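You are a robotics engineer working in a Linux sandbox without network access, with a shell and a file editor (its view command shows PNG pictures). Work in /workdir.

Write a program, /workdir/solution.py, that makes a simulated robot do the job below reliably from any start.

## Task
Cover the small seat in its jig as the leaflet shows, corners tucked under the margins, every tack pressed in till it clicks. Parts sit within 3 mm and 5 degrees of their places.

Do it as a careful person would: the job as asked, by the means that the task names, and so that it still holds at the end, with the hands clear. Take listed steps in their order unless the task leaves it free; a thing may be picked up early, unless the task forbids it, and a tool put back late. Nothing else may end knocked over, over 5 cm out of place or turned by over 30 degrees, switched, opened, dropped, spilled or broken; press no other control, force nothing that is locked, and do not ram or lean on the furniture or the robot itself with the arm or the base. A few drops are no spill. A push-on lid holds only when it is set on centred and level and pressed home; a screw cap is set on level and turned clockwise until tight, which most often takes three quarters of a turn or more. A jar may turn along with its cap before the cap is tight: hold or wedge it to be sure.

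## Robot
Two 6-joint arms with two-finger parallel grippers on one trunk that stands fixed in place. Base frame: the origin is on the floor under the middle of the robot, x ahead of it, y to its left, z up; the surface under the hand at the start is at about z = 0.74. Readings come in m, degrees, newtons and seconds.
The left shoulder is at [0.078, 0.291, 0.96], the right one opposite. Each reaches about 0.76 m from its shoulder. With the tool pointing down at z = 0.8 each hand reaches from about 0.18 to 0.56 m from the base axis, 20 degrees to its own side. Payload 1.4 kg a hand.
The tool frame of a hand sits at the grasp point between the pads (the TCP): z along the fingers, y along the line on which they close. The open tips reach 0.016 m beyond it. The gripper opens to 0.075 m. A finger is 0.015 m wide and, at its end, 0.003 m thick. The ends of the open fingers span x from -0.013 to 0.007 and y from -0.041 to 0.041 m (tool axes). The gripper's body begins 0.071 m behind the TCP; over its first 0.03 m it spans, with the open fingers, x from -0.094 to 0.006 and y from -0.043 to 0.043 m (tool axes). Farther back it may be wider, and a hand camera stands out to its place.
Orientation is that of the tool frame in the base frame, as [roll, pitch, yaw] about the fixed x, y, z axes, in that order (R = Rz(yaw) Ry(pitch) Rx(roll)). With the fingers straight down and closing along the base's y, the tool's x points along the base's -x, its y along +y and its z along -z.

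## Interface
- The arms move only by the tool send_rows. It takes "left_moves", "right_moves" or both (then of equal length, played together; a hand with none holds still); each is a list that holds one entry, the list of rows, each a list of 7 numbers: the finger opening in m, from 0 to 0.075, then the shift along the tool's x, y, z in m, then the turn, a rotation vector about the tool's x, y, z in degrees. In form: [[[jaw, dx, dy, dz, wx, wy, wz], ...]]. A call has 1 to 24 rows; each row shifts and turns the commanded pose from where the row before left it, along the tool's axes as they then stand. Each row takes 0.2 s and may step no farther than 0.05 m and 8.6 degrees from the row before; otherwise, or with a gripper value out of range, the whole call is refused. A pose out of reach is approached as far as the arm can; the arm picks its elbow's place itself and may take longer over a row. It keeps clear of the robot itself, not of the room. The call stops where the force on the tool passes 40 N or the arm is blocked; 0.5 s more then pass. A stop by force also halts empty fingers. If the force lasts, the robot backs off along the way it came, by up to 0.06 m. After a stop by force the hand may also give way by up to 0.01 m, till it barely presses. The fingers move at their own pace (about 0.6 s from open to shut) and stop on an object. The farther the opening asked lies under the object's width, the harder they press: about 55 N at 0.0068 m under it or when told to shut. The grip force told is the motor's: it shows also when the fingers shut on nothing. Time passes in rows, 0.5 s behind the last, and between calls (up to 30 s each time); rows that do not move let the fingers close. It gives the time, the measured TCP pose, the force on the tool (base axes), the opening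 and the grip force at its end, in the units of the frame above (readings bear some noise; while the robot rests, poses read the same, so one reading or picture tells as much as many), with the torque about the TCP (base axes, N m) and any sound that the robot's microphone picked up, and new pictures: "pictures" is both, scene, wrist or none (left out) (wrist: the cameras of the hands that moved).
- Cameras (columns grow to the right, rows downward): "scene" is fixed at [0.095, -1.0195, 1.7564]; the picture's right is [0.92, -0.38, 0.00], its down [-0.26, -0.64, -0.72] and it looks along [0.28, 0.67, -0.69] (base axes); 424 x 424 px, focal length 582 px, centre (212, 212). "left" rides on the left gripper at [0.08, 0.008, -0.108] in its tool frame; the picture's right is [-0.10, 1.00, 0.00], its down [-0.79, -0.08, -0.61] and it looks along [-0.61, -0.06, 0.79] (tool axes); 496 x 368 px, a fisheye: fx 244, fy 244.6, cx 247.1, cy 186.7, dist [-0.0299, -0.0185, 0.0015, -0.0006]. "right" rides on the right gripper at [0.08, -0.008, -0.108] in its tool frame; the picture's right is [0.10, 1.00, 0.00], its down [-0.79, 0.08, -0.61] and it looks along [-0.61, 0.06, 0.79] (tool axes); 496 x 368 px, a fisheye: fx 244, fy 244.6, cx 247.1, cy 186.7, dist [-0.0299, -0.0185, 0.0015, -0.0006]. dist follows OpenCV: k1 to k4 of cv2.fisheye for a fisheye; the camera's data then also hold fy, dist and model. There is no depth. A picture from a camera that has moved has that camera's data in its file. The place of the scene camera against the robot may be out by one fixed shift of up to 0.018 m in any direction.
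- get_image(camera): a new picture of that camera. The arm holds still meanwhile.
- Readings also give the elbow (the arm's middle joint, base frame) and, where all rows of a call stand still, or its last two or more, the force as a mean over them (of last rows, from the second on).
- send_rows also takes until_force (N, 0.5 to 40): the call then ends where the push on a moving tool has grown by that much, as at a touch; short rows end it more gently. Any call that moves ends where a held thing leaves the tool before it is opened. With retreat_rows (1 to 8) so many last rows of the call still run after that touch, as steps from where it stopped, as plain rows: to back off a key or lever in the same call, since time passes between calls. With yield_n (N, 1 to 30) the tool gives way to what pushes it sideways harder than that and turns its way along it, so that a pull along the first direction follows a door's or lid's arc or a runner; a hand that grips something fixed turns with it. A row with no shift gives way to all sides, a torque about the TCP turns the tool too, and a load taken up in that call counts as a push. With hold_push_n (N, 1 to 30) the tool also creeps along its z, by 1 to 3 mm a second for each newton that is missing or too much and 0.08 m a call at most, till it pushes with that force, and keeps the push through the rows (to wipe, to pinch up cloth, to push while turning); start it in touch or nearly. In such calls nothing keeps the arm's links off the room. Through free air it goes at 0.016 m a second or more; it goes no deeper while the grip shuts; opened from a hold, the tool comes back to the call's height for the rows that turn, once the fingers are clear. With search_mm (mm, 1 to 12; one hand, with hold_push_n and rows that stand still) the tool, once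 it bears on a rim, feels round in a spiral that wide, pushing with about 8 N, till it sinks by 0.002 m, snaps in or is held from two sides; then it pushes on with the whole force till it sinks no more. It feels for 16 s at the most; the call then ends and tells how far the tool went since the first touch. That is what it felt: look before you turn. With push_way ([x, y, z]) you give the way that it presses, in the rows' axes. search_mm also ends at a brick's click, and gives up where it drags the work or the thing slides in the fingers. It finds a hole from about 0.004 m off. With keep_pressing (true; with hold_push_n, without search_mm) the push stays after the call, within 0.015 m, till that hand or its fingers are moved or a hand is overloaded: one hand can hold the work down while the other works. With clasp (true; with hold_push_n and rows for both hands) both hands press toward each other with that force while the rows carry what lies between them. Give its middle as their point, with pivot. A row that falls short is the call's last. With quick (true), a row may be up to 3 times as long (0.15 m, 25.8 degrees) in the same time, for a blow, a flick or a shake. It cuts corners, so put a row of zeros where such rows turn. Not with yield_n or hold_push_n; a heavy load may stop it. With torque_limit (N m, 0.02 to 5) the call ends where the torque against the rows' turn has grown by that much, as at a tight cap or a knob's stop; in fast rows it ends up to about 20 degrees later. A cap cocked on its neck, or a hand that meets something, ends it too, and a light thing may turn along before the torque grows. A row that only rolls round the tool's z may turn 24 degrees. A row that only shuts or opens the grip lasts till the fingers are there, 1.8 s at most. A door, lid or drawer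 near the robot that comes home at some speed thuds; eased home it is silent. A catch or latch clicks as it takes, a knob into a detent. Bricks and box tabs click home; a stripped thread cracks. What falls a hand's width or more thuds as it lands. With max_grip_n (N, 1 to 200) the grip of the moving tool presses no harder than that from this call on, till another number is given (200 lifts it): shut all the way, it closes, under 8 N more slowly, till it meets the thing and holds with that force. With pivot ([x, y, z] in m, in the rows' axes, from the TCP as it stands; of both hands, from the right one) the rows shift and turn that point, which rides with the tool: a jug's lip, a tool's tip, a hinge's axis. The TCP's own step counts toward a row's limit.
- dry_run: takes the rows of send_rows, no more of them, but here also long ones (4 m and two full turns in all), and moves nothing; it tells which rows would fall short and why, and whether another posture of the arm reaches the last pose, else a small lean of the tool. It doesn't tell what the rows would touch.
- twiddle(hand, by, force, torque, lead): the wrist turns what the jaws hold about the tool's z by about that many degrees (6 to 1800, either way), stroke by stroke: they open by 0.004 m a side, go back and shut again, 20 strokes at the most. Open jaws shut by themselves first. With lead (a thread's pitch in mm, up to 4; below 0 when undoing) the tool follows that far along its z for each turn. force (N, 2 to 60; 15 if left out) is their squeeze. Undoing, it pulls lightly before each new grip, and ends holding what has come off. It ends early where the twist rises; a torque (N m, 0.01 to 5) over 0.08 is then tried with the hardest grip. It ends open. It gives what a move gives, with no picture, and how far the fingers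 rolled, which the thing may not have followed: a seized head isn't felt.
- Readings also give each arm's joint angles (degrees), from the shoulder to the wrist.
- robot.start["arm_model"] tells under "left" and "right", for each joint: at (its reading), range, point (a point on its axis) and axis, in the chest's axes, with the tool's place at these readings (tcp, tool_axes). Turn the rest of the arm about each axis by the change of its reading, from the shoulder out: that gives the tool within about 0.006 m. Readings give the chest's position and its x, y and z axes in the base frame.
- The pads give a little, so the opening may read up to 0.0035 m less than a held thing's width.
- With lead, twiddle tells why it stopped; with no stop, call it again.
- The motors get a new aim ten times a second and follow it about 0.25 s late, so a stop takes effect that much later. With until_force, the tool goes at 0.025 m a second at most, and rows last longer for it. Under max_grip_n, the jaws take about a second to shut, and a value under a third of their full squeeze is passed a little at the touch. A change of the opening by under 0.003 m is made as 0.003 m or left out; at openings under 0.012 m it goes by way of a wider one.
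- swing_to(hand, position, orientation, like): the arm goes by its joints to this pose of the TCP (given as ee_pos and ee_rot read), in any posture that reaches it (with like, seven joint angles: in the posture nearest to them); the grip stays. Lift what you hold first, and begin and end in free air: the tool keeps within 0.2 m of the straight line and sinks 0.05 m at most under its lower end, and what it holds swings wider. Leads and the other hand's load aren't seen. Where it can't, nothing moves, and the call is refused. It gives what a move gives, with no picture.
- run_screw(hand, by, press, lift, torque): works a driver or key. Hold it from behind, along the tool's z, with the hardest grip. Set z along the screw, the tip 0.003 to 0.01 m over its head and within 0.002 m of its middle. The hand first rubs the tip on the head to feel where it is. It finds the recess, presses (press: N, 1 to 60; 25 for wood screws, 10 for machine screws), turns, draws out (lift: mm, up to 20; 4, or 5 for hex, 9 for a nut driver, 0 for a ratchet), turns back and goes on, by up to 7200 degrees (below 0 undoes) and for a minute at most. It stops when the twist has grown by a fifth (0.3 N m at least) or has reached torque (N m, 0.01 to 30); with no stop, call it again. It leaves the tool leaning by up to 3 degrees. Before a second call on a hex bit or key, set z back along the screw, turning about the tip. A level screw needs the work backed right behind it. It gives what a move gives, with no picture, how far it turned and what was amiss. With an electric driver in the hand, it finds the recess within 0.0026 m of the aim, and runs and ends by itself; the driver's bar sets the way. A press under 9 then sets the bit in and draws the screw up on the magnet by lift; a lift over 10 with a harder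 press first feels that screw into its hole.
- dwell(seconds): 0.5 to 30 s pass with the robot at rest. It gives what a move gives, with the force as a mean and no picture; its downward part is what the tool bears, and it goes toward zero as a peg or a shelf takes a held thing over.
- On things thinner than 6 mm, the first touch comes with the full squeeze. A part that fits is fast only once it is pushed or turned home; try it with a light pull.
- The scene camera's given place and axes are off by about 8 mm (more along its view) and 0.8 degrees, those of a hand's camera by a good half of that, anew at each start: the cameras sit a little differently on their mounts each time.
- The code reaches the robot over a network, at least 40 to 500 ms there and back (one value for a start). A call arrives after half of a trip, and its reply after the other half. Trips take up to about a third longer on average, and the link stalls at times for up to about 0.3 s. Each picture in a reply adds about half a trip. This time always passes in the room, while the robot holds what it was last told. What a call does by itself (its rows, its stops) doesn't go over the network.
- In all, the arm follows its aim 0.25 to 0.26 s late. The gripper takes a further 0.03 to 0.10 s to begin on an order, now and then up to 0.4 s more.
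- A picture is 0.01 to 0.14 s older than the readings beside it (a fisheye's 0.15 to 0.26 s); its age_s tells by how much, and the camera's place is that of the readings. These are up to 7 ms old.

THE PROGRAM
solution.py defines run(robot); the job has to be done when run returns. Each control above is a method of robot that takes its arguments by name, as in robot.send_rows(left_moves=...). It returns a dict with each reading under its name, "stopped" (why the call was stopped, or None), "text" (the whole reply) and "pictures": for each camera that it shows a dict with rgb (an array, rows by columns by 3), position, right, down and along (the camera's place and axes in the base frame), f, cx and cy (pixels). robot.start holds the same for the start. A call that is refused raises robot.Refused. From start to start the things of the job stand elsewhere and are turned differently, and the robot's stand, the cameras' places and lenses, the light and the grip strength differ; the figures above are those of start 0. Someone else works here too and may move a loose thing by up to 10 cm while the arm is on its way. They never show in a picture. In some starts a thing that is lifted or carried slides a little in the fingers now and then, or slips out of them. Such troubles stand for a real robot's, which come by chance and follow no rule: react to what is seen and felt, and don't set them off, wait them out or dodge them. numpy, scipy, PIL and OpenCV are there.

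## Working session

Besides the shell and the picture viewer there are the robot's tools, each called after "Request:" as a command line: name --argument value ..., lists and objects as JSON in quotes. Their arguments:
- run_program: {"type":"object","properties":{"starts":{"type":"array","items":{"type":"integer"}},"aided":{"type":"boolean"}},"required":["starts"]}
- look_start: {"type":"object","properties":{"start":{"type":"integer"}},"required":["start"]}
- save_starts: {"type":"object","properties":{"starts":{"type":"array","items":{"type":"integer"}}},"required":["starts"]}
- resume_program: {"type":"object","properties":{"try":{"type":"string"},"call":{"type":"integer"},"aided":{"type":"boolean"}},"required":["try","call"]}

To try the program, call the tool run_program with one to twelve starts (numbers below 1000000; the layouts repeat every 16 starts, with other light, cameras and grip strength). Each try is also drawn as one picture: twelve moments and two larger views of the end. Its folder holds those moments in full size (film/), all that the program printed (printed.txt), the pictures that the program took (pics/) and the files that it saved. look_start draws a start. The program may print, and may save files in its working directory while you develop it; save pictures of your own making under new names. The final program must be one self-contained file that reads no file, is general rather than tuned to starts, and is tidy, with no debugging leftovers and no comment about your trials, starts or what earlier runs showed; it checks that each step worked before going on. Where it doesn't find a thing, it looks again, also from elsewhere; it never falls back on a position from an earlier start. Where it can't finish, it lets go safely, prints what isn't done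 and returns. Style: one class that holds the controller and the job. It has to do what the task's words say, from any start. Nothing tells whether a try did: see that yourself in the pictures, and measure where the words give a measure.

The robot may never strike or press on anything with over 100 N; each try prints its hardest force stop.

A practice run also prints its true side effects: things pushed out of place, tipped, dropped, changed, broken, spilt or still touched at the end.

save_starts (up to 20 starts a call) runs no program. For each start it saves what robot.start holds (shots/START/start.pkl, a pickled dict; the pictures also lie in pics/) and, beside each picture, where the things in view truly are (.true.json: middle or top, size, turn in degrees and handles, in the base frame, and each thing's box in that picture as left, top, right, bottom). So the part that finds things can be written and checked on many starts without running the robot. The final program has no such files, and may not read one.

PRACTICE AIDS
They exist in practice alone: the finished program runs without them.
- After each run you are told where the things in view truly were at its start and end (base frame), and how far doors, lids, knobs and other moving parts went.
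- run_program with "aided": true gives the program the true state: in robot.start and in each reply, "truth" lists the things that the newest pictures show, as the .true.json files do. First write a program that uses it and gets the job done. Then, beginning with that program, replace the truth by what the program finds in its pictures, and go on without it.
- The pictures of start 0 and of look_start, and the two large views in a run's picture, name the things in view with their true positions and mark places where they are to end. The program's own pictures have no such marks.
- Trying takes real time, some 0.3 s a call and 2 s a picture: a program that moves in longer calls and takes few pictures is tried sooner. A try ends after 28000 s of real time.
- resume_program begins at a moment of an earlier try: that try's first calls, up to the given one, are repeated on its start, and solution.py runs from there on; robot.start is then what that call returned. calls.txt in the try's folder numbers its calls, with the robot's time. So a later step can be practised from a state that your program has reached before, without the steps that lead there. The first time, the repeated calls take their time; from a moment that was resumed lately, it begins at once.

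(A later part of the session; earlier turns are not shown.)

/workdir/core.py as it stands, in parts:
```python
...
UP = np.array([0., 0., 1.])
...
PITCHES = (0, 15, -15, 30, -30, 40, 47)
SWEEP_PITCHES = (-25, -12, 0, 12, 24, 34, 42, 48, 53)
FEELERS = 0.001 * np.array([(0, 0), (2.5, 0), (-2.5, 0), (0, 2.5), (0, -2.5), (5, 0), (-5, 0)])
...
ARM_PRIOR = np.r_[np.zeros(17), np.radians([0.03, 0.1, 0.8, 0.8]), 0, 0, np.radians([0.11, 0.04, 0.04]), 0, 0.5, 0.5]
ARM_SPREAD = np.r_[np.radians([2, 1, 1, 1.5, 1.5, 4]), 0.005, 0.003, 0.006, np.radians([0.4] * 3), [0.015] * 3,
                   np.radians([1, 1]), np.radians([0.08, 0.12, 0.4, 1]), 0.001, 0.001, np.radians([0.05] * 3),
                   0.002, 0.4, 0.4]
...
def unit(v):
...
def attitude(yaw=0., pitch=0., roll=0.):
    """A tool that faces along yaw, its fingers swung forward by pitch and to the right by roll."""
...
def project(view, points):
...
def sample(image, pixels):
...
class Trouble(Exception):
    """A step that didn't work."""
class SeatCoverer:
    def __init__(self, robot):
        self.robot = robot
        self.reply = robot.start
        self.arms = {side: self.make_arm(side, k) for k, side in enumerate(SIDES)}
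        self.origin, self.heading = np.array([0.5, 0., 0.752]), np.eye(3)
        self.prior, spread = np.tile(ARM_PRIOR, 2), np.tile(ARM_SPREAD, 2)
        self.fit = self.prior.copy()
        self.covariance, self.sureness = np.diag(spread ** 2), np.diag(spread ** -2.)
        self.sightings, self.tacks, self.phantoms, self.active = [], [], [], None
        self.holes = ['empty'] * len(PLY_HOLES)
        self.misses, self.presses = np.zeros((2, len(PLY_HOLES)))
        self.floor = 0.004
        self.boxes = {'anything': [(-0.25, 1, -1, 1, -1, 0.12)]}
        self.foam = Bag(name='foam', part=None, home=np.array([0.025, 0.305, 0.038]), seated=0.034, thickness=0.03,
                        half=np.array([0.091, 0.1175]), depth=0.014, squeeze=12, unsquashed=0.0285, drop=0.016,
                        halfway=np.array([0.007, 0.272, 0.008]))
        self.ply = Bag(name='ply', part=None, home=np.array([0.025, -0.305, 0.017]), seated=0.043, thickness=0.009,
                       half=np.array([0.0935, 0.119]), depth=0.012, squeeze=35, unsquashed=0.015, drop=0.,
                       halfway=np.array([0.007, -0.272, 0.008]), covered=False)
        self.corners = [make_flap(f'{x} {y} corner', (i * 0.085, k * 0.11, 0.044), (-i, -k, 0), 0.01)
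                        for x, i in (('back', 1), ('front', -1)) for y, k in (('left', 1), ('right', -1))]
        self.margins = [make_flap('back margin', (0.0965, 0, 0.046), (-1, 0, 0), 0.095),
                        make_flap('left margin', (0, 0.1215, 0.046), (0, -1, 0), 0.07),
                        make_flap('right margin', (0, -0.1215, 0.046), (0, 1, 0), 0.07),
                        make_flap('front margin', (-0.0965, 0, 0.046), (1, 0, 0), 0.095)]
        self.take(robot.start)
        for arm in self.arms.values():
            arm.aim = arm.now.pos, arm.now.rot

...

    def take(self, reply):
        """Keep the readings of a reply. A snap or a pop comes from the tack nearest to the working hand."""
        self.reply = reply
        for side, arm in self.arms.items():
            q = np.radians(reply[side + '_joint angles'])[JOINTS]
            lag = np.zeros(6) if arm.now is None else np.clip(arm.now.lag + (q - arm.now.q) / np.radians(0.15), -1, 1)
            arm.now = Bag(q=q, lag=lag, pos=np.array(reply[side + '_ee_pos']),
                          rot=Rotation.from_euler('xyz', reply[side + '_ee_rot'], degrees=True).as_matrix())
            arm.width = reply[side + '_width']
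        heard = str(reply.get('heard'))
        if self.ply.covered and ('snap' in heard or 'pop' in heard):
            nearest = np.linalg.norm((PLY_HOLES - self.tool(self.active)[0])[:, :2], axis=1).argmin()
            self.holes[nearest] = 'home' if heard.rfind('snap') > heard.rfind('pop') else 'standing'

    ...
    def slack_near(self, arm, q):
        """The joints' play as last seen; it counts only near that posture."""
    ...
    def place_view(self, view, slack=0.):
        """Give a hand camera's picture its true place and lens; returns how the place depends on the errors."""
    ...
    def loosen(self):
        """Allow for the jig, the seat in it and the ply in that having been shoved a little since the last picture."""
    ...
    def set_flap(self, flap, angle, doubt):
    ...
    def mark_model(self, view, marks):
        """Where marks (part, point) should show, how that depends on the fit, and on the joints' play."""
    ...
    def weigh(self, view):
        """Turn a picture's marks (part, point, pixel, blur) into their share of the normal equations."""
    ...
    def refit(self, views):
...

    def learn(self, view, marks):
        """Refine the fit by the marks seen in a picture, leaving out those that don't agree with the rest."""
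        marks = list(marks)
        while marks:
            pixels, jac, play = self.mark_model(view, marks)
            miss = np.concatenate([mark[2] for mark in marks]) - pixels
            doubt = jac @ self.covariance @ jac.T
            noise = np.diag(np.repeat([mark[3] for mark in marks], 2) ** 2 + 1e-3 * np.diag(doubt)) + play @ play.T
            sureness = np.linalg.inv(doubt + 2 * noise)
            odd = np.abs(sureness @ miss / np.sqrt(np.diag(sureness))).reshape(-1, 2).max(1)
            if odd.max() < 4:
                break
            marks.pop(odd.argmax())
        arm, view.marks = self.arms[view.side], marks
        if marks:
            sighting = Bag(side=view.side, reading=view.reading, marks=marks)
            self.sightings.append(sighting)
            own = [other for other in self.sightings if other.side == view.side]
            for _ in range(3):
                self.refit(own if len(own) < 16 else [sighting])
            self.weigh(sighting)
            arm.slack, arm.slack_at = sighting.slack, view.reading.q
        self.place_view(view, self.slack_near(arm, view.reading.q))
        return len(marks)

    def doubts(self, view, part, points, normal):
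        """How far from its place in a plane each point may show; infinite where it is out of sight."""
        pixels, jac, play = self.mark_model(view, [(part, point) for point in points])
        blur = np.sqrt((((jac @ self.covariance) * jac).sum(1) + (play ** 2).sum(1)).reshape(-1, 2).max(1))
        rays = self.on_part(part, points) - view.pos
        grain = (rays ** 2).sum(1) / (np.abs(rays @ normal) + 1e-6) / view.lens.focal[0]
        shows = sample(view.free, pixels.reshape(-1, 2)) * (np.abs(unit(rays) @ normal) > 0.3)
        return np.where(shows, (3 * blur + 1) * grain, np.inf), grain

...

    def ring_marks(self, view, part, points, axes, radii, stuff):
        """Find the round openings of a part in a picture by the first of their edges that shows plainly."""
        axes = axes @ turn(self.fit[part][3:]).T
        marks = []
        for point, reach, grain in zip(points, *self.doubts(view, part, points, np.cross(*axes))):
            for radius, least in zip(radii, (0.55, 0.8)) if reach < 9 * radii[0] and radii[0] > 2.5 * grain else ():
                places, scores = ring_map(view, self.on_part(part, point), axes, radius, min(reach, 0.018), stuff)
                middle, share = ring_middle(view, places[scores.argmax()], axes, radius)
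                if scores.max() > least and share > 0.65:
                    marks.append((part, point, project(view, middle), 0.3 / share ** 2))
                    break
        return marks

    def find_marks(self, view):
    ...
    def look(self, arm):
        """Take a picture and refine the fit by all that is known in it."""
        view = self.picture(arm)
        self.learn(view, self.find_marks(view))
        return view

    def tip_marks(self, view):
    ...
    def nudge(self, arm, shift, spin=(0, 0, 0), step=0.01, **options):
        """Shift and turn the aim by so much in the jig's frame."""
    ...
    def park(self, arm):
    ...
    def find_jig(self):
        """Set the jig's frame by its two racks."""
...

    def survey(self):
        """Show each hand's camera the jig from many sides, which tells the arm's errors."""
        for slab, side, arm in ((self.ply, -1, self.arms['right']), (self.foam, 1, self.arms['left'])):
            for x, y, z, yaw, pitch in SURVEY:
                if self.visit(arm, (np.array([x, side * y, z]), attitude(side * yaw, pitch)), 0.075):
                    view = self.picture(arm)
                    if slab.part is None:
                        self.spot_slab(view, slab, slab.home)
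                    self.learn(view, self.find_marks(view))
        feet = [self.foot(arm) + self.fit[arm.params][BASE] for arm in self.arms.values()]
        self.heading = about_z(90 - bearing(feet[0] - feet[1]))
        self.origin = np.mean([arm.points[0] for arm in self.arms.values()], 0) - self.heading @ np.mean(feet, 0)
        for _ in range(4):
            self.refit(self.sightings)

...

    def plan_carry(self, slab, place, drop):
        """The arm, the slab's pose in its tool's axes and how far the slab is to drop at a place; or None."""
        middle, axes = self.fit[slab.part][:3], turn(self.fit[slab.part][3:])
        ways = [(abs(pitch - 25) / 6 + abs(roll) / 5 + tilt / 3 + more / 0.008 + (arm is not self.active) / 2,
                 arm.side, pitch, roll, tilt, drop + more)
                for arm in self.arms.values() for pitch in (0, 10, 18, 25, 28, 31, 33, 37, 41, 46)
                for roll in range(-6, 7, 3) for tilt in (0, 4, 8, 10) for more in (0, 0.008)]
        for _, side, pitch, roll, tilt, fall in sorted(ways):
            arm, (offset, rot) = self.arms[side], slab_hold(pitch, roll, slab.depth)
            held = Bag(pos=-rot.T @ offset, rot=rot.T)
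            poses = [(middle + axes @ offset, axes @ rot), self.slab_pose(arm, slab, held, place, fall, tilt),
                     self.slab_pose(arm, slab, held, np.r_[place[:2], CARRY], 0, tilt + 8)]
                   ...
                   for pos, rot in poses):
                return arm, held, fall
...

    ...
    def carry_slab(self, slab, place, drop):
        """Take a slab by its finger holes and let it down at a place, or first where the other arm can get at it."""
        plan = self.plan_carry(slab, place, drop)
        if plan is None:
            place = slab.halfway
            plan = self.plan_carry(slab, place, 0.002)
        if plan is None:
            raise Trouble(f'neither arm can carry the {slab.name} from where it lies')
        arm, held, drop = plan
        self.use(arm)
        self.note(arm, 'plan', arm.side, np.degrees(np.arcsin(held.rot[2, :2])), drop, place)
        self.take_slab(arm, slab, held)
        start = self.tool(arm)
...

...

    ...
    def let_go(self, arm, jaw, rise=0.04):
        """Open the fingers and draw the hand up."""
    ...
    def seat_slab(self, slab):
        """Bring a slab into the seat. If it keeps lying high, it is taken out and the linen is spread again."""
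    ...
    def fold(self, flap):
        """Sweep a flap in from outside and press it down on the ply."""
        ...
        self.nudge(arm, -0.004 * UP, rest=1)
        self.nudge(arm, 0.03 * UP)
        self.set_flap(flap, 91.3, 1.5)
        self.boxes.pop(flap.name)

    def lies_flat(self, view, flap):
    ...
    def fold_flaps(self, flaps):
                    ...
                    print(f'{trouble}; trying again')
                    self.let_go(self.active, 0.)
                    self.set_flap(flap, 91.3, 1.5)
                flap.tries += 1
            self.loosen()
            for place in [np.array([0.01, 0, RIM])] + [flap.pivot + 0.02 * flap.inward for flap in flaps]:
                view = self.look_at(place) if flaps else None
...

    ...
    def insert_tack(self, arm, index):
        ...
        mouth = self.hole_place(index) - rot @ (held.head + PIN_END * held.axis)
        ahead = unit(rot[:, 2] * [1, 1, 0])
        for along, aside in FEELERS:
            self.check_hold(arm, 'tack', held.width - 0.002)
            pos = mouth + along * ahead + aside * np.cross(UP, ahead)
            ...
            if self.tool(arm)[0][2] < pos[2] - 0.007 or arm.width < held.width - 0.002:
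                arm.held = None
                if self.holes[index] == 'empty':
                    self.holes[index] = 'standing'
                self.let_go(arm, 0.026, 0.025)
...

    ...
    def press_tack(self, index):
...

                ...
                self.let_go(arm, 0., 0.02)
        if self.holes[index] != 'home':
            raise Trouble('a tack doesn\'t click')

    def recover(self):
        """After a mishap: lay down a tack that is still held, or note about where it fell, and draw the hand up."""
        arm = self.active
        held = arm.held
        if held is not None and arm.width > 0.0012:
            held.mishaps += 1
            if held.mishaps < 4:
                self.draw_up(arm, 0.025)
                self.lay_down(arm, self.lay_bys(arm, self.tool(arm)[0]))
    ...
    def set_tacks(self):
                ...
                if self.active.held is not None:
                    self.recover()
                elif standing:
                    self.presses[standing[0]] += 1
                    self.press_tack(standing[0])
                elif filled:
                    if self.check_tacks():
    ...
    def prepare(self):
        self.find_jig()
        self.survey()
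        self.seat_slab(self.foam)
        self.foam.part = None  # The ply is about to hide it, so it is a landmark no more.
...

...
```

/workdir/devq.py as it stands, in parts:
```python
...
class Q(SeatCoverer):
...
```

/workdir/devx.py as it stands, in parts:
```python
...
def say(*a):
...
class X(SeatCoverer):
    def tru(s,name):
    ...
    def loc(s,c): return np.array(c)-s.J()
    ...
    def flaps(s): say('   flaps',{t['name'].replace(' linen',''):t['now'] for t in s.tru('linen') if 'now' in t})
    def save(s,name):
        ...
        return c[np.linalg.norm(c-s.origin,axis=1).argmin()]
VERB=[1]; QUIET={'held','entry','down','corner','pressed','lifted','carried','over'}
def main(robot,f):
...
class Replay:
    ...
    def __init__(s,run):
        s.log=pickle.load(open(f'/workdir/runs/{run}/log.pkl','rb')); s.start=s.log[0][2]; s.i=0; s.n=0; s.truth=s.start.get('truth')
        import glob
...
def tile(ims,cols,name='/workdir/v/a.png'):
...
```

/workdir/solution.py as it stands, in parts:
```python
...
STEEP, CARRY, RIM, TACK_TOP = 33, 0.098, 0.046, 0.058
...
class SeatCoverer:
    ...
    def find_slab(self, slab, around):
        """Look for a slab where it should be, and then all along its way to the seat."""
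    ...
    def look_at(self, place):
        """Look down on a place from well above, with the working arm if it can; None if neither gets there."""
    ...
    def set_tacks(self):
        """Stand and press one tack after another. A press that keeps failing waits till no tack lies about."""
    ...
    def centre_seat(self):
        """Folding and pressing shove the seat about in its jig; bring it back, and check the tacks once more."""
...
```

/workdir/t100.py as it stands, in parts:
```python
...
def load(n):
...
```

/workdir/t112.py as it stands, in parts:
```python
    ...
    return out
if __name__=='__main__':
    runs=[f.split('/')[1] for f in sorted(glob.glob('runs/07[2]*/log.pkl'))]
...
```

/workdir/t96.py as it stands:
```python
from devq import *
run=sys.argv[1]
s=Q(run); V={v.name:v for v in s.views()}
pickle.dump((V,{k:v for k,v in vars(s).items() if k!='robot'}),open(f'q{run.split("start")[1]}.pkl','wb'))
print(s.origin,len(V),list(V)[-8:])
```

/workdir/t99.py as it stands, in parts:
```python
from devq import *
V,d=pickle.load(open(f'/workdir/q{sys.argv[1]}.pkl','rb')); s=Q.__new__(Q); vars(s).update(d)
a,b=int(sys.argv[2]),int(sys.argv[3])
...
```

```bash
cd /workdir && python - <<'E'
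s=open('core.py').read()
old=s[s.index("    def learn(self, view, marks):"):s.index("    def doubts(self")]
new='''    def oddness(self, view, marks, learnt=False):
        """By how many spreads each of a picture's marks is off the place that all else gives it."""
        pixels, jac, play = self.mark_model(view, marks)
        miss = np.concatenate([mark[2] for mark in marks]) - pixels
        doubt = jac @ self.covariance @ jac.T
        noise = np.diag(np.repeat([mark[3] for mark in marks], 2) ** 2) + play @ play.T
        sureness = np.linalg.inv(noise if learnt else doubt + 2 * noise + np.diag(2e-3 * np.diag(doubt)))
        spreads = np.diag(sureness - sureness @ doubt @ sureness if learnt else sureness)
        return np.abs(sureness @ miss / np.sqrt(spreads.clip(1e-9))).reshape(-1, 2).max(1)

    def learn(self, view, marks):
        """Refine the fit by the marks seen in a picture, leaving out those that don't agree with the rest."""
        marks = list(marks)
        while marks:
            odd = self.oddness(view, marks)
            if odd.max() < 4:
                break
            marks.pop(odd.argmax())
        arm, view.marks = self.arms[view.side], marks
        if marks:
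            sighting = Bag(side=view.side, reading=view.reading, marks=marks)
            self.sightings.append(sighting)
            own = [other for other in self.sightings if other.side == view.side]
            for _ in range(3):
                self.refit(own if len(own) < 16 else [sighting])
            self.weigh(sighting)
            arm.slack, arm.slack_at = sighting.slack, view.reading.q
        self.place_view(view, self.slack_near(arm, view.reading.q))
        return len(marks)

    def weed(self):
        """Drop a false mark that was taken in while the fit was too coarse to show it up."""
        odd, view = max(((self.oddness(view, view.marks, True), view) for view in self.sightings
                         if len(view.marks) > 1), key=lambda pair: pair[0].max())
        self.note(self.active, 'odd', odd.max(), view.marks[odd.argmax()])
        if odd.max() > 5:
            view.marks.pop(odd.argmax())
            for _ in range(3):
                self.refit(self.sightings)

'''
s=s.replace(old,new)
old="""                    self.learn(view, self.find_marks(view))
        feet ="""
new="""                    self.learn(view, self.find_marks(view))
                    self.weed()
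        feet ="""
assert old in s; s=s.replace(old,new)
open('core.py','w').write(s)
E
sed -i "s/QUIET={'held',/QUIET={'odd','held',/" devx.py
cat > t113.py <<'E'
from devq import *
import glob
from multiprocessing import Pool
def tag(s,m): return 'h' if m[0]=='hand' else 'r' if m[0] is None else 'F' if m[0]==s.foam.part else 'P' if m[0]==s.ply.part else 'e'
def one(run):
    out=[]
    class M:
        def note(s,arm,t,*a):
            if t=='odd': out.append((round(float(a[0]),1),tag(s,a[1])))
        def visit(s,arm,pose,jaw): return True
    import core; core.print=lambda *a:None; VERB[0]=0
    if os.path.exists(f'runs/{run}/log.pkl'):
        class R(M,P): pass
        s=R(Replay(run))
    else:
        class R(M,Q):
            def tip_marks(s,v): return SeatCoverer.tip_marks(s,v)
            def make_view(s,arm,j): arm.width=0.075; return Q.make_view(s,arm,j)
        s=R(run)
    try: s.find_jig(); s.survey()
    except BaseException as e: return run+' '+repr(e)
    z=np.abs(s.fit[:58]-np.tile(ARM_PRIOR,2))/np.tile(ARM_SPREAD,2)
    return f"{run} z {z.max():.1f}@{z.argmax()%29} foam {(1000*(s.fit[s.foam.part][:3]-s.foam.home)).round(1)} ply {(1000*(s.fit[s.ply.part][:3]-s.ply.home)).round(1)} odd {max(out)} weeded {[o for o in out if o[0]>5]}"
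if __name__=='__main__':
    runs=sys.argv[1:]
    for o in Pool(2).imap(one,runs): print(o,flush=True)
E
time python t113.py 070_start407 070_start404 070_start400 072_start407 072_start404 072_start400
```

```text
070_start407 z 7.5@16 foam [-18.6   4.4  -0. ] ply [ 0.2 -0.   0.1] odd (3.8, 'h') weeded []
070_start404 z 1.6@10 foam [-0.1  0.3 -0. ] ply [ 0.1 -0.1  0.1] odd (2.9, 'h') weeded []
070_start400 z 1.9@7 foam [-0.   0.4 -0.1] ply [ 0.1 -0.2  0.1] odd (2.6, 'h') weeded []
072_start407 z 1.9@3 foam [-0.   0.5 -0.2] ply [ 0.1 -0.2  0.1] odd (2.7, 'h') weeded []
072_start404 z 1.5@10 foam [-0.   0.4 -0.1] ply [ 0.1 -0.1  0. ] odd (2.2, 'P') weeded []
072_start400 z 2.0@7 foam [ 0.2  0.3 -0.1] ply [ 0.1 -0.1  0.1] odd (3.2, 'e') weeded []
real	0m14.483s
user	0m28.305s
sys	0m0.176s
```

```bash
cd /workdir && cat > t114.py <<'E'
from devq import *
def tag(s,m): return 'h' if m[0]=='hand' else 'r' if m[0] is None else 'F' if m[0]==s.foam.part else 'P' if m[0]==s.ply.part else 'e'
class R(Q):
    def visit(s,arm,pose,jaw): return True
    def tip_marks(s,v): return SeatCoverer.tip_marks(s,v)
    def make_view(s,arm,j): arm.width=0.075; return Q.make_view(s,arm,j)
    def find_marks(s,v):
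        m=Q.find_marks(s,v)
        return [k for k in m if not(s.name=='037_left' and tag(s,k) in sys.argv[1])]
    def weed(s):
        a=s.active; z=(s.fit[a.params]-ARM_PRIOR)/ARM_SPREAD
        if a.side=='left':
            print(s.name,np.abs(z).max().round(1),np.abs(z).argmax())
            for v in s.sightings:
                if v.side=='left' and s.name in('040_left','059_left'): print('    ',' '.join(tag(s,k)+'%.1f'%o for k,o in zip(v.marks,s.oddness(v,v.marks,True))))
s=R('070_start407'); s.find_jig(); s.survey()
E
python t114.py x; python t114.py e
```

```text
037_left 3.9 16
040_left 5.3 16
     r0.5 r0.3 r0.3 r0.8 r1.7
     h1.9 r0.6 r0.7 r0.2 r0.6 r0.5 F0.7 e3.4
     r0.9 r0.1 r0.5 r0.3 r0.8
043_left 5.4 16
046_left 5.9 16
048_left 5.9 16
051_left 6.9 16
054_left 7.1 16
056_left 7.0 16
059_left 7.4 16
     r0.8 r0.2 r0.2 r0.8 r0.4
     h1.7 r0.5 r0.7 r0.1 r0.4 r0.6 F0.7 e2.6
     r0.6 r0.0 r0.5 r0.4 r0.5
     h1.5 r1.0 r0.6 r1.2 r0.4 r1.1
     h1.3 r1.8 r1.2 r1.3 r1.0
     r1.9 r0.7 r1.4 r0.3 r1.3
     h1.9 r2.5
     h1.4 h1.7
     e3.3
037_left 1.6 12
040_left 2.4 12
     r0.4 r0.1 r0.3 r0.5 r0.7
     h1.9 r0.5 r0.4 r0.2 r0.5 r0.1 F1.0
     r0.3 r0.1 r0.5 r0.2 r0.4 F1.0
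043_left 2.4 12
046_left 2.4 12
048_left 2.5 12
051_left 2.5 12
054_left 2.5 12
056_left 2.5 12
059_left 2.5 12
     r0.7 r0.3 r0.3 r0.4 r1.0
     h2.0 r0.4 r0.6 r0.1 r0.3 r0.4 F0.5
     r0.6 r0.2 r0.5 r0.4 r0.2 F0.9
     h1.8 r0.9 r0.5 r0.9 r0.4 r0.8 F0.8
     h1.4 r1.0 r1.2 r1.0 r1.0 F0.5 F0.6
     F0.2 F0.7 e0.7
     r1.1 r0.3 r0.4 r0.4 r0.8 e1.0
     h2.1 r0.8 F0.5 F0.4 e0.5
     h1.7 h1.9 F0.6 e0.7 e0.4 e0.9
     e0.6 e0.4 e1.8 e0.3 e1.3
```

```bash
cd /workdir && cp old_core17.py core.py && python - <<'E'
s=open('core.py').read()
def rep(old,new):
    global s
    assert s.count(old)==1,old
    s=s.replace(old,new)
rep('''    def ring_marks(self, view, part, points, axes, radii, stuff):
        """Find the round openings of a part in a picture by the first of their edges that shows plainly."""
''','''    def ring_marks(self, view, part, points, axes, radii, stuff):
        """Find the round openings of a part in a picture by the first of their edges that shows plainly.

        Much looks like an eyelet, the leaflet's print too, so these are only sought where their place is well known.
        """
''')
rep('''        marks = []
        for point, reach, grain in zip(points, *self.doubts(view, part, points, np.cross(*axes))):
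            for radius, least in zip(radii, (0.55, 0.8)) if reach < 9 * radii[0] and radii[0] > 2.5 * grain else ():
''','''        marks, widest = [], 0.018 if stuff == 'linen' else 0.15
        for point, reach, grain in zip(points, *self.doubts(view, part, points, np.cross(*axes))):
            for radius, least in zip(radii, (0.55, 0.8)) if reach < widest and radii[0] > 2.5 * grain else ():
''')
open('core.py','w').write(s)
E
sed -i 's/ odd {max(out)} weeded {\[o for o in out if o\[0\]>5\]}//' t113.py
time python t113.py 070_start407 070_start404 070_start400 $(ls runs/0[4-7]*/log.pkl | cut -d/ -f2) 2>&1 | tee z.txt | awk '{print $3}' | cut -d@ -f1 | sort -n | tr '\n' ' '; grep -v " z [12]\.[0-9]@" z.txt | head -40; head -1 z.txt
```

```text
             (True, = exception in line line line line line line recent recent {side: 1.6 1.8 2.1 multiprocessing.pool.RemoteTraceback: 
"""
Traceback (most recent call last):
  File "/workdir/t113.py", line 14, in one
    s=R(Replay(run))
  File "/workdir/core.py", line 464, in __init__
    self.arms = {side: self.make_arm(side, k) for k, side in enumerate(SIDES)}
                       ~~~~~~~~~~~~~^^^^^^^^^
  File "/workdir/core.py", line 494, in make_arm
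    model, picture = start['arm_model'][side], start['pictures'][side]
                                               ~~~~~~~~~~~~~~~~~^^^^^^
KeyError: 'left'
"""

The above exception was the direct cause of the following exception:

Traceback (most recent call last):
  File "/workdir/t113.py", line 26, in <module>
    for o in Pool(2).imap(one,runs): print(o,flush=True)
             ~~~~~~~~~~~~^^^^^^^^^^
KeyError: 'left'
070_start407 z 2.1@20 foam [-0.1  0.5 -0.1] ply [ 0.2 -0.   0.1]
real	0m7.135s
user	0m13.799s
sys	0m0.092s
```

```bash
cd /workdir && python - <<'E' > full_logs.txt
import glob,pickle
for f in sorted(glob.glob('/workdir/runs/0[3-7]*/log.pkl')):
    try:
        L=pickle.load(open(f,'rb'))
        if L[0][2]['time_s']==0 and len(L)>50: print(f.split('/')[3])
    except Exception as e: pass
E
wc -l full_logs.txt; time python t113.py $(cat full_logs.txt) 2>&1 | tee z.txt | awk '{print $3}' | cut -d@ -f1 | sort -n | tr '\n' ' '; grep -v " z [12]\.[0-9]@" z.txt | head -40
```

```text
73 full_logs.txt
1.1 1.1 1.2 1.3 1.4 1.4 1.4 1.5 1.5 1.5 1.5 1.6 1.6 1.6 1.6 1.6 1.6 1.6 1.6 1.6 1.6 1.6 1.7 1.7 1.7 1.7 1.7 1.7 1.7 1.7 1.8 1.8 1.9 1.9 1.9 1.9 1.9 1.9 1.9 2.0 2.0 2.0 2.1 2.1 2.1 2.1 2.1 2.1 2.1 2.2 2.2 2.2 2.2 2.2 2.2 2.2 2.3 2.3 2.3 2.4 2.4 2.5 2.5 2.5 2.5 2.5 2.5 2.6 2.6 2.7 2.9 2.9 3.4 052_start924 z 3.4@7 foam [-0.2  0.2 -0.4] ply [0.1 0.  0.1]
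real	2m43.246s
user	5m21.979s
sys	0m0.591s
```

View /workdir/runs/070_start400/film.png

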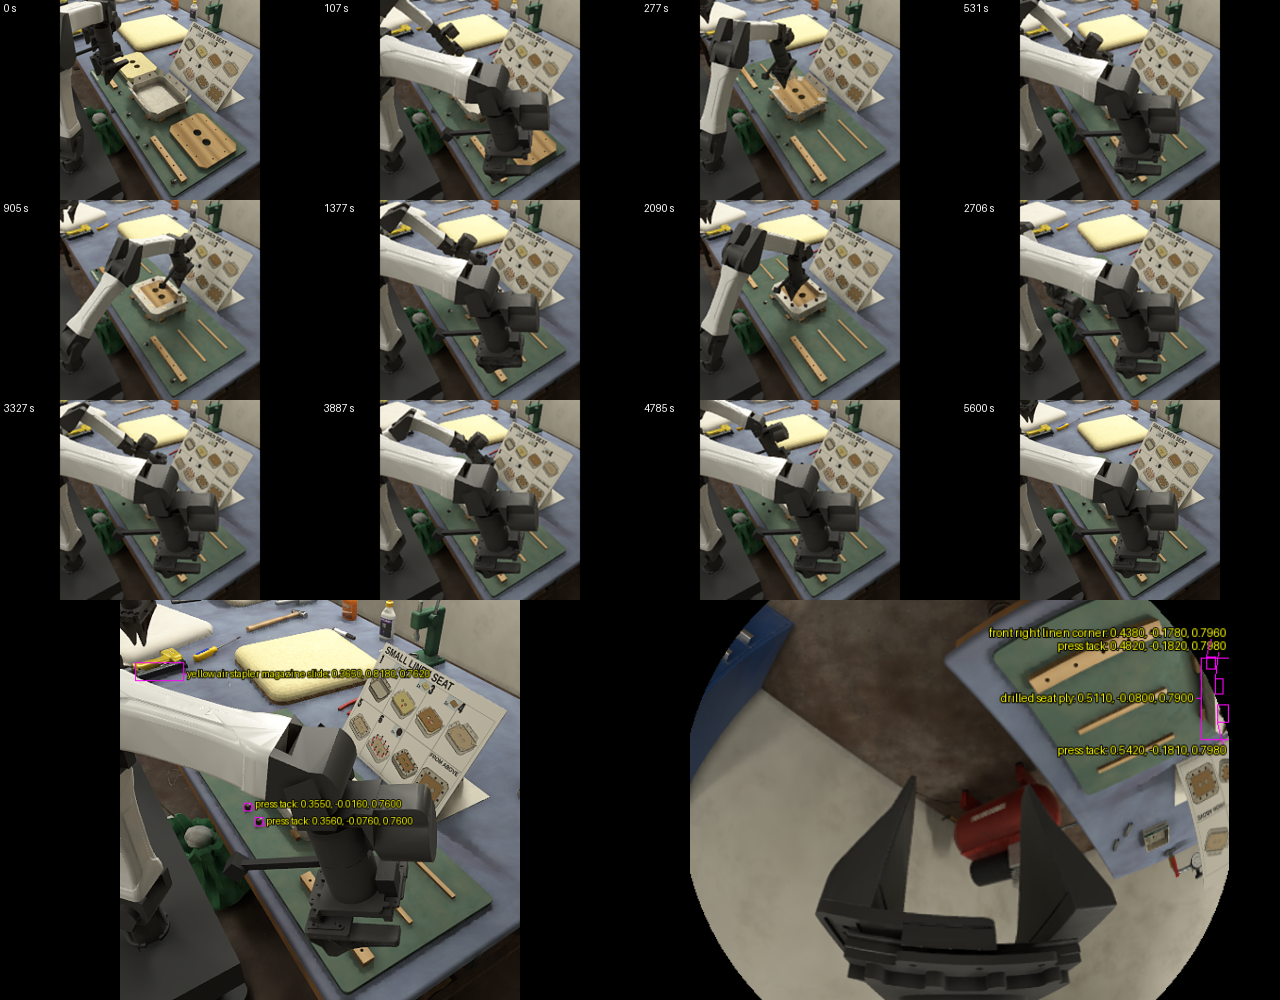

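```bash
cd /workdir && time python t96.py 070_start400; ls runs/070_start400/pics/*.png | wc -l; grep -v "send_rows$" runs/070_start400/calls.txt | head
```

```text
[ 0.5046 -0.0766  0.752 ] 262 ['1980_left', '1992_left', '2049_right', '2055_left', '2065_left', '2119_left', '2123_left', '2132_left']
268
real	0m12.281s
user	0m19.057s
sys	0m1.809s
```

```bash
cd /workdir && cat > t115.py <<'E'
from devq import *
V,d=pickle.load(open(f'/workdir/q{sys.argv[1]}.pkl','rb')); s=Q.__new__(Q); vars(s).update(d)
a,b,step=map(int,sys.argv[2:5]); ims=[]
g=np.mgrid[0.125:-0.125:-0.001,0.145:-0.145:-0.001].transpose(1,2,0)
for n,v in V.items():
    if not a<=int(n.split('_')[0])<=b: continue
    if np.abs(v.tool_pos[:2]).max()>0.125: continue
    im=sample(v.rgb,project(v,np.dstack([g,0*g[...,0]+0.047]))).clip(0,255).astype(np.uint8).copy()
    cv2.putText(im,n+str((v.tool_pos*1000).round().astype(int).tolist()),(2,14),0,0.45,(255,0,0)); ims.append(im)
print(len(ims)); tile(ims[::step][:20],5)
E
python t115.py 400 200 900 1
```

```text
40
```

View /workdir/v/a.png

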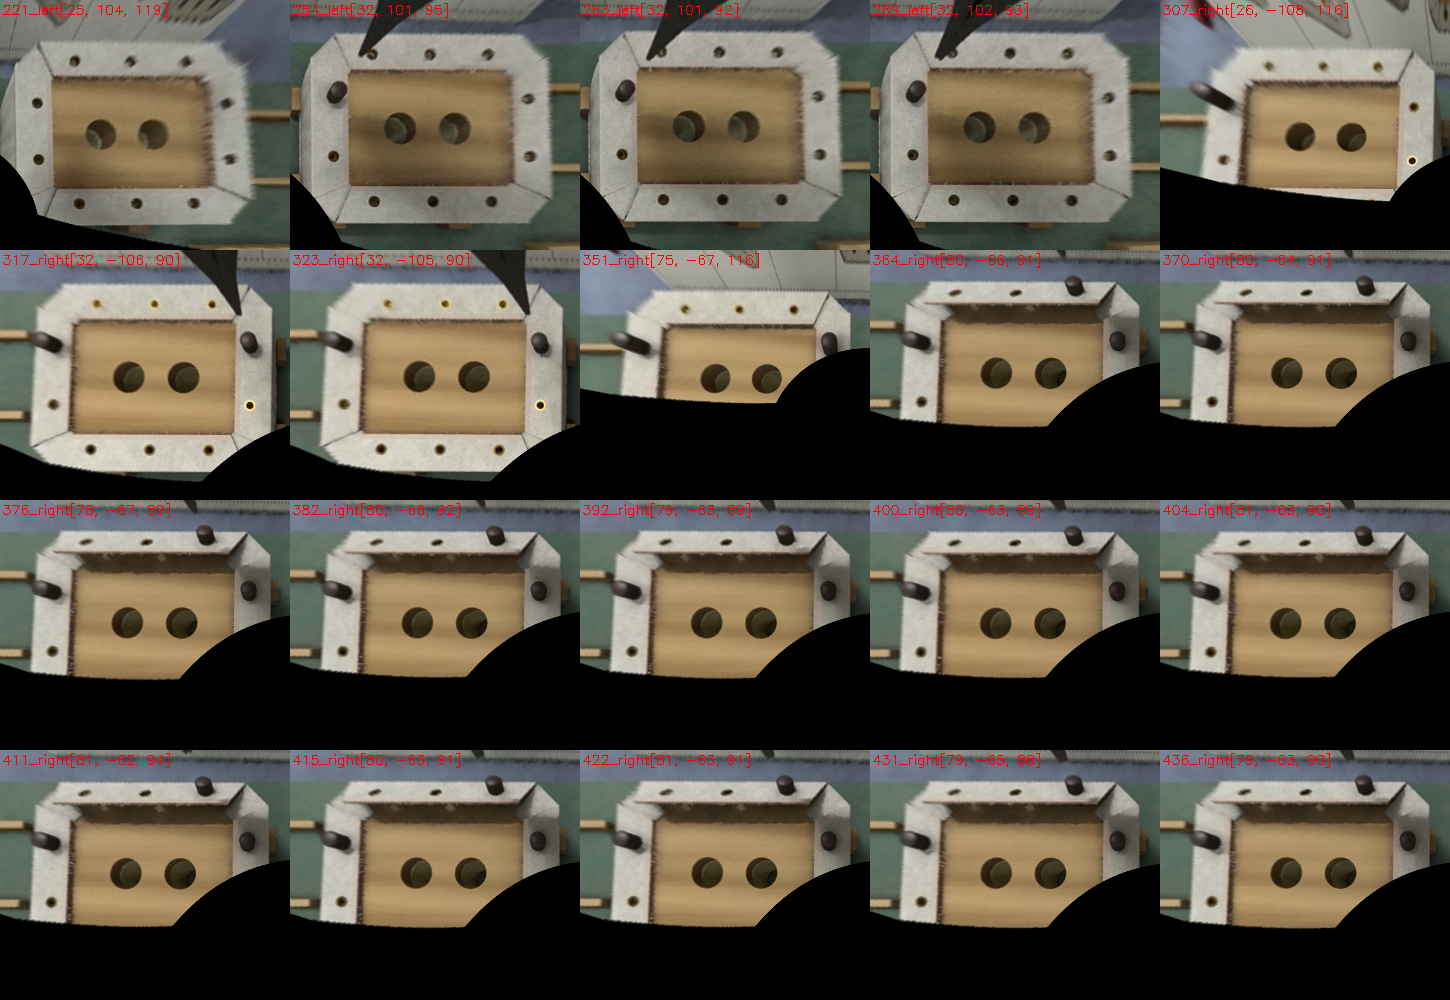

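```bash
cd /workdir && cat > t116.py <<'E'
from devq import *
V,d=pickle.load(open(f'/workdir/q{sys.argv[1]}.pkl','rb')); s=Q.__new__(Q); vars(s).update(d)
ims=[]; P=np.array([0.076,-0.06,0.05])
for n,v in V.items():
    if int(n.split('_')[0])<350: continue
    c=project(v,P); dist=np.linalg.norm(v.pos-P)
    if not sample(v.free,c[None])[0] or dist>0.3: continue
    r=int(0.04/dist*244)
    im=cv2.resize((255*(cv2.getRectSubPix(v.rgb,(2*r,2*r),tuple(map(float,c)))/255).clip(0,1)**0.6).astype(np.uint8),(210,210),interpolation=cv2.INTER_CUBIC)
    cv2.putText(im,n+str((v.pos*1000).round().astype(int).tolist()),(2,14),0,0.42,(255,0,0)); ims.append((v.pos,im))
keep=[]
for p,im in ims:
    if all(np.linalg.norm(p-q)>0.03 for q,_ in keep): keep.append((p,im))
print(len(ims),len(keep)); tile([im for _,im in keep][:28],7)
E
python t116.py 400; sed -n 270,345p runs/070_start400/calls.txt | tr '\n' ';' | sed 's/ s send_rows//g'
```

```text
61 14
270 707.2;271 709.7;272 711.3;273 712.6;274 713.5;275 717.0;276 718.0;277 724.1;278 725.0;279 727.7;280 730.2;281 733.4;282 735.7;283 737.0;284 742.6;285 744.1;286 747.0;287 748.1;288 749.6;289 754.0;290 754.9;291 761.7;292 762.6;293 765.3;294 767.8;295 771.0;296 773.3;297 774.6;298 780.3;299 783.6;300 784.5;301 787.8;302 790.3;303 792.9;304 795.4;305 797.9;306 800.8;307 805.0;308 808.3;309 809.4;310 810.8;311 816.3;312 817.2;313 819.9;314 822.5;315 825.0;316 826.5;317 827.9;318 828.8;319 831.5;320 834.0;321 836.5;322 838.0;323 839.4;324 840.3;325 843.0;326 845.5;327 848.0;328 849.6;329 850.9;330 851.8;331 854.5;332 857.0;333 859.6;334 862.2;335 863.2;336 864.1;337 865.3;338 866.8;339 867.7;340 870.4;341 873.0;342 875.5;343 877.0;344 877.9;345 879.2;
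```

View /workdir/v/a.png

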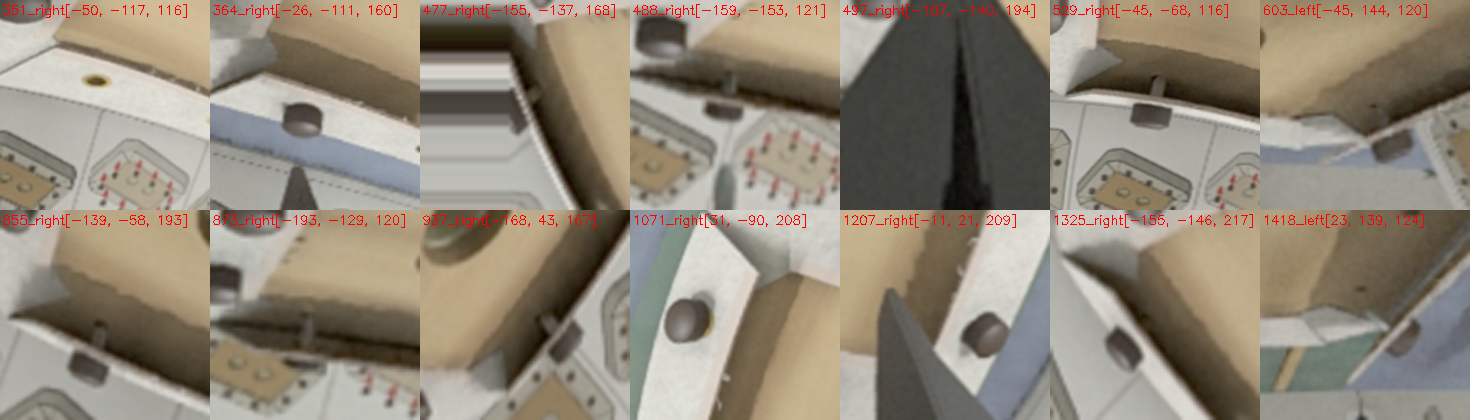

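```bash
cd /workdir && python - <<'E'
s=open('core.py').read()
def rep(old,new):
    global s
    assert s.count(old)==1,old
    s=s.replace(old,new)
# calibration from scratch, with a check
rep('''        self.origin, self.heading = np.array([0.5, 0., 0.752]), np.eye(3)
        self.prior, spread = np.tile(ARM_PRIOR, 2), np.tile(ARM_SPREAD, 2)
        self.fit = self.prior.copy()
        self.covariance, self.sureness = np.diag(spread ** 2), np.diag(spread ** -2.)
        self.sightings, self.tacks, self.phantoms, self.active = [], [], [], None
''','''        self.tacks, self.phantoms, self.active, self.suspect = [], [], None, None
''')
rep('''        self.boxes = {'anything': [(-0.25, 1, -1, 1, -1, 0.12)]}
        self.foam =''','''        self.foam =''')
rep('''        self.take(robot.start)
''','''        self.forget()
        self.take(robot.start)
''')
rep('''    def take(self, reply):
''','''    def forget(self):
        """Start the fit afresh, with nothing known of the jig or of the arms' errors."""
        self.origin, self.heading = np.array([0.5, 0., 0.752]), np.eye(3)
        self.prior, spread = np.tile(ARM_PRIOR, 2), np.tile(ARM_SPREAD, 2)
        self.fit, self.sightings = self.prior.copy(), []
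        self.covariance, self.sureness = np.diag(spread ** 2), np.diag(spread ** -2.)
        self.boxes = {'anything': [(-0.25, 1, -1, 1, -1, 0.12)]}
        for thing in [self.foam, self.ply] + self.margins:
            thing.part = None

    def take(self, reply):
''')
rep('''    def survey(self):
        """Show each hand's camera the jig from many sides, which tells the arm's errors."""
''','''    def survey(self, shift=0.):
        """Show each hand's camera the jig from many sides, which tells the arm's errors."""
''')
rep("(np.array([x, side * y, z]), attitude(side * yaw, pitch))","(np.array([x, side * (y + shift), z]), attitude(side * yaw, pitch))")
rep('''            self.refit(self.sightings)

''','''            self.refit(self.sightings)

    def calibrate(self):
        """Find the jig and survey it; again from other places if the errors found are more than an arm can have."""
        for shift in (0., 0.025, -0.025):
            self.find_jig()
            self.survey(shift)
            if all(np.abs((self.fit[arm.params] - ARM_PRIOR) / ARM_SPREAD).max() < 5 for arm in self.arms.values()):
                return
            print('the pictures of the jig don\\'t agree; looking again')
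            self.park(self.active)
            self.forget()
        raise Trouble('the jig can\\'t be measured')

''')
rep('''        self.find_jig()
        self.survey()
        self.seat_slab(self.foam)''','''        self.calibrate()
        self.seat_slab(self.foam)''')
# steep holds last
rep('''    def plan_carry(self, slab, place, drop):
''','''    def plan_carry(self, slab, place, drop, pitches=SLAB_PITCHES):
''')
rep('''                for arm in self.arms.values() for pitch in (0, 10, 18, 25, 28, 31, 33, 37, 41, 46)
''','''                for arm in self.arms.values() for pitch in pitches
''')
rep('''        """Take a slab by its finger holes and let it down at a place, or first where the other arm can get at it."""
        plan = self.plan_carry(slab, place, drop)
        if plan is None:
            place = slab.halfway
            plan = self.plan_carry(slab, place, 0.002)
        if plan is None:
            raise Trouble(f'neither arm can carry the {slab.name} from where it lies')
''','''        """Take a slab by its finger holes and let it down at a place, or first where the other arm can get at it.

        Fingers that lean much hold it less surely, so they are the last resort.
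        """
        for pitches, (place, drop) in product((SLAB_PITCHES, (37, 41, 46)), ((place, drop), (slab.halfway, 0.002))):
            plan = self.plan_carry(slab, place, drop, pitches)
            if plan is not None:
                break
        else:
            raise Trouble(f'neither arm can carry the {slab.name} from where it lies')
''')
rep('''SWEEP_PITCHES = (''','''SLAB_PITCHES = (0, 10, 18, 25, 28, 31, 33)
SWEEP_PITCHES = (''')
# a lifted margin
rep('''        self.nudge(arm, 0.03 * UP)
        self.set_flap(flap, 91.3, 1.5)
        self.boxes.pop(flap.name)
''','''        self.nudge(arm, 0.03 * UP)
''')
rep('''                    self.let_go(self.active, 0.)
                    self.set_flap(flap, 91.3, 1.5)
                flap.tries += 1
''','''                    self.let_go(self.active, 0.)
                self.set_flap(flap, 91.3, 1.5)
                self.boxes.pop(flap.name)
                flap.tries += 1
''')
open('core.py','w').write(s)
E
cat runs/070_start400/pics/364_right.json; grep -n "self.fold(\|def fold\|self.sweep(" core.py
```

```text
{"position": [0.4752, -0.1773, 0.9205], "right": [-0.2873, 0.9576, 0.0232], "down": [0.4647, 0.1182, 0.8775], "along": [0.8376, 0.2628, -0.479], "f": 244.0, "cx": 247.1, "cy": 186.7, "fy": 244.6, "dist": [-0.0299, -0.0185, 0.0015, -0.0006], "model": "fisheye", "age_s": 0.184}1561:        self.draw_up(self.sweep(flap, -1), 0.03)
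1564:    def fold(self, flap):
1566:        arm = self.sweep(flap, 1)
1580:    def fold_flaps(self, flaps):
1584:                    self.fold(flap)
```

```bash
cd /workdir && python - <<'E'
s=open('core.py').read()
def rep(old,new):
    global s
    assert s.count(old)==1,old
    s=s.replace(old,new)
rep('''        ahead = unit(rot[:, 2] * [1, 1, 0])
        for along, aside in FEELERS:
''','''        ahead, self.suspect = unit(rot[:, 2] * [1, 1, 0]), index
        for along, aside in FEELERS:
''')
rep('''                arm.held = None
                if self.holes[index] == 'empty':
''','''                arm.held = self.suspect = None
                if self.holes[index] == 'empty':
''')
rep('''        if self.holes[index] != 'home':
            raise Trouble('a tack doesn\\'t click')
''','''        if self.holes[index] != 'home':
            self.suspect = index
            raise Trouble('a tack doesn\\'t click')

    def flatten_margin(self):
        """Press down the margin of an eyelet that gave trouble: if it is lifted, it cocks a tack or keeps it out."""
        flap = next(flap for flap in self.margins if self.suspect in flap.holes)
        self.suspect = None
        self.fold(flap)
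        self.loosen()
''')
rep('''                    self.recover()
                elif standing:
''','''                    self.recover()
                elif self.suspect is not None:
                    self.flatten_margin()
                elif standing:
''')
open('core.py','w').write(s)
E
grep -n "self.boxes\[flap.name\] = box" -B6 -A5 core.py; python - <<'E'
import glob,os
F=sorted(int(os.path.basename(f).split('_')[0]) for f in glob.glob('/workdir/runs/070_start400/pics/*.png'))[3:]
L=[l.split() for l in open('/workdir/runs/070_start400/calls.txt')]
t=[float(l[1]) for l in L]
print(F[:75])
print([i+1 for i in range(1,400) if 0.8<t[i]-t[i-1]<1.15][:80])
E
```

```text
1545-
1546-    def sweep(self, flap, sense):
1547-        box = self.boxes.pop(flap.name, [])
1548-        arm, rot, way = self.plan_sweep(flap, sense)
1549-        self.use(arm)
1550-        self.note(arm, 'fold', flap.name, arm.side, np.round(way[1], 3), np.round(rot[:, 2], 2), np.round(rot[:, 0], 2))
1551:        self.boxes[flap.name] = box
1552-        self.travel(arm, way[0], rot, jaw=0.)
1553-        self.settle(arm, way[1], rot, within=0.002, rows=4)
1554-        self.move(arm, *((pos, rot) for pos in way[2:]), step=0.006)
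1555-        return arm
1556-
[5, 9, 13, 16, 18, 21, 23, 26, 29, 31, 34, 38, 41, 44, 47, 49, 52, 54, 57, 59, 62, 69, 71, 74, 87, 90, 96, 98, 101, 103, 114, 150, 152, 154, 157, 159, 185, 187, 190, 192, 195, 200, 202, 207, 212, 221, 254, 263, 269, 271, 273, 280, 295, 297, 307, 317, 323, 325, 327, 340, 342, 351, 364, 370, 376, 382, 392, 400, 404, 411, 415, 422, 431, 436, 443]
[4, 7, 10, 12, 14, 16, 18, 20, 22, 24, 26, 29, 31, 33, 35, 37, 39, 41, 43, 45, 47, 52, 54, 56, 61, 66, 68, 73, 75, 77, 79, 84, 85, 88, 96, 101, 107, 114, 117, 119, 121, 123, 125, 139, 145, 148, 150, 152, 154, 156, 157, 161, 163, 167, 172, 180, 207, 210, 218, 220, 221, 222, 224, 226, 228, 234, 244, 247, 248, 250, 259, 265, 268, 274, 276, 278, 287, 290, 292, 300]
```

```bash
cd /workdir && cat > dev_400.py <<'E'
import sys; sys.path.insert(0,'/workdir')
from devx import *
class Y(X):
    def set_flap(s,flap,angle,doubt):
        X.set_flap(s,flap,angle,doubt)
        if angle<0: flap.part=None; s.boxes.pop(flap.name)
    def flatten_margin(s):
        s.look_at(np.array([0.03,0,RIM])); s.state(); X.flatten_margin(s); s.look_at(np.array([0.03,0,RIM])); s.state()
    def state(s):
        s.flaps(); say('   tacks',[(np.round(s.loc(t['centre'])*1000).tolist(),t['tilt']) for t in s.tru('tack') if t['centre'][2]>0.78])
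def job(r):
    now=r.start; r.start=pickle.load(open('/workdir/shots/400/start.pkl','rb')); s=Y(r); VERB[0]=0
    s.take(now)
    for arm in s.arms.values(): arm.aim=arm.now.pos,arm.now.rot; arm.jaw=0.
    s.nudge(s.arms['right'],np.array([-0.03,0,0.1]))
    s.calibrate()
    for n in ('foam','ply'): s.boxes.pop(n); getattr(s,n).part=None
    s.floor=0.034; s.find_slab(s.ply,np.array([0,0,0.043])); s.boxes.pop('ply'); s.floor=0.043; say(s.fit[s.ply.part]); s.ply.covered=True
    s.holes[6]=s.holes[7]='home'; s.holes[0]='standing'
    for f in s.margins: s.set_flap(f,91.3,1.5); s.boxes.pop(f.name); f.tries=1
    s.loosen(); s.look_at(np.array([0.01,0,RIM])); s.state(); s.save('cocked')
    s.set_tacks(); s.centre_seat(); s.state(); s.park(s.active); say('done',s.holes)
def run(robot): main(robot,job)
E
cp dev_400.py solution.py
```

```text
(no output)
```

Request:
resume_program --try "070_start400" --call 300 --aided true

```text
start 400: the program ran to its end; ended at 2141 s after 538 calls; force stops 2, the hardest at 40 N; side effects: sp tack on the floor; picture: runs/073_start400/film.png
truly, at the start (base frame, m): firm foam slab middle [0.535, 0.225, 0.775], turned -90.0 degrees; drilled seat ply middle [0.535, -0.385, 0.765], turned -90.0 degrees; press tack middle [0.369, 0.065, 0.76], turned 102.0 degrees; press tack middle [0.4, 0.233, 0.76], turned 176.0 degrees; press tack middle [0.331, 0.334, 0.76], turned -90.0 degrees; press tack middle [0.453, 0.385, 0.748], turned 67.0 degrees; press tack middle [0.41, 0.267, 0.76], turned 49.0 degrees; press tack middle [0.34, -0.099, 0.76], turned -162.0 degrees; press tack middle [0.287, -0.024, 0.751], turned 170.0 degrees; press tack middle [0.334, -0.478, 0.76], turned 177.0 degrees; press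 tack middle [0.323, -0.291, 0.76], turned -22.0 degrees; press tack middle [0.315, -0.232, 0.76], turned -87.0 degrees; front linen margin middle [0.403, -0.08, 0.812], turned to -35.1 degrees (shut -60.0, open 93.0); front left linen corner middle [0.418, 0.037, 0.811], turned to -35.1 degrees (shut -60.0, open 93.0); front right linen corner middle [0.418, -0.197, 0.811], turned to -35.1 degrees (shut -60.0, open 93.0); left linen margin middle [0.51, 0.051, 0.812], turned to -35.1 degrees (shut -60.0, open 93.0)
truly, at the end (base frame, m): firm foam slab middle [0.511, -0.08, 0.771], turned -90.0 degrees; drilled seat ply middle [0.511, -0.08, 0.79], turned -90.0 degrees; press tack middle [0.587, -0.02, 0.798], turned -166.0 degrees; press tack middle [0.48, 0.021, 0.798], turned 172.0 degrees; press tack middle [0.435, -0.02, 0.798], turned -14.0 degrees; press tack middle [0.435, -0.08, 0.798], turned 142.0 degrees; press tack middle [0.587, -0.08, 0.798], turned -175.0 degrees; press tack middle [0.541, -0.181, 0.798], turned -100.0 degrees; press tack middle [0.435, -0.14, 0.798], turned -131.0 degrees; press tack middle [0.481, -0.181, 0.798], turned 168.0 degrees; front linen margin middle [0.432, -0.08, 0.798], turned to 91.1 degrees (shut -60.0, open 93.0); right linen margin middle [0.511, -0.184, 0.798], turned to 91.0 degrees (shut -60.0, open 93.0); sewn linen cover middle [0.511, -0.08, 0.774], turned -90.0 degrees; front right linen corner middle [0.439, -0.177, 0.796], turned to 90.7 degrees (shut -60.0, open 93.0); back linen margin middle [0.59, -0.08, 0.798], turned to 91.2 degrees (shut -60.0, open 93.0); covering jig middle [0.48, -0.08, 0.753], turned -90.0 degrees
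truly, parts that move: front linen margin turns from -60 (shut) to 93 (open) degrees: -35.1 at the start, -35.9 to 91.3 on the way, 91.1 at the end; front left linen corner turns from -60 (shut) to 93 (open) degrees: -35.1 at the start, -35.7 to 91.3 on the way, 90.7 at the end; front right linen corner turns from -60 (shut) to 93 (open) degrees: -35.1 at the start, -35.6 to 92.2 on the way, 90.7 at the end; left linen margin turns from -60 (shut) to 93 (open) degrees: -35.1 at the start, -35.7 to 91.9 on the way, 91.2 at the end; back left linen corner turns from -60 (shut) to 93 (open) degrees: -35.1 at the start, -35.6 to 91.2 on the way, 90.7 at the end; yellow air stapler magazine slide slides from 0 (shut) to 110 (open) mm: 0 at the start, 0 to 0 on the way, 0 at the end; yellow air stapler trigger turns from 0 (shut) to 14 (open) degrees: -0 at the start, -0 to -0 on the way, -0 at the end; right linen margin turns from -60 (shut) to 93 (open) degrees: -35.1 at the start, -35.5 to 91.5 on the way, 91 at the end
EXC
```

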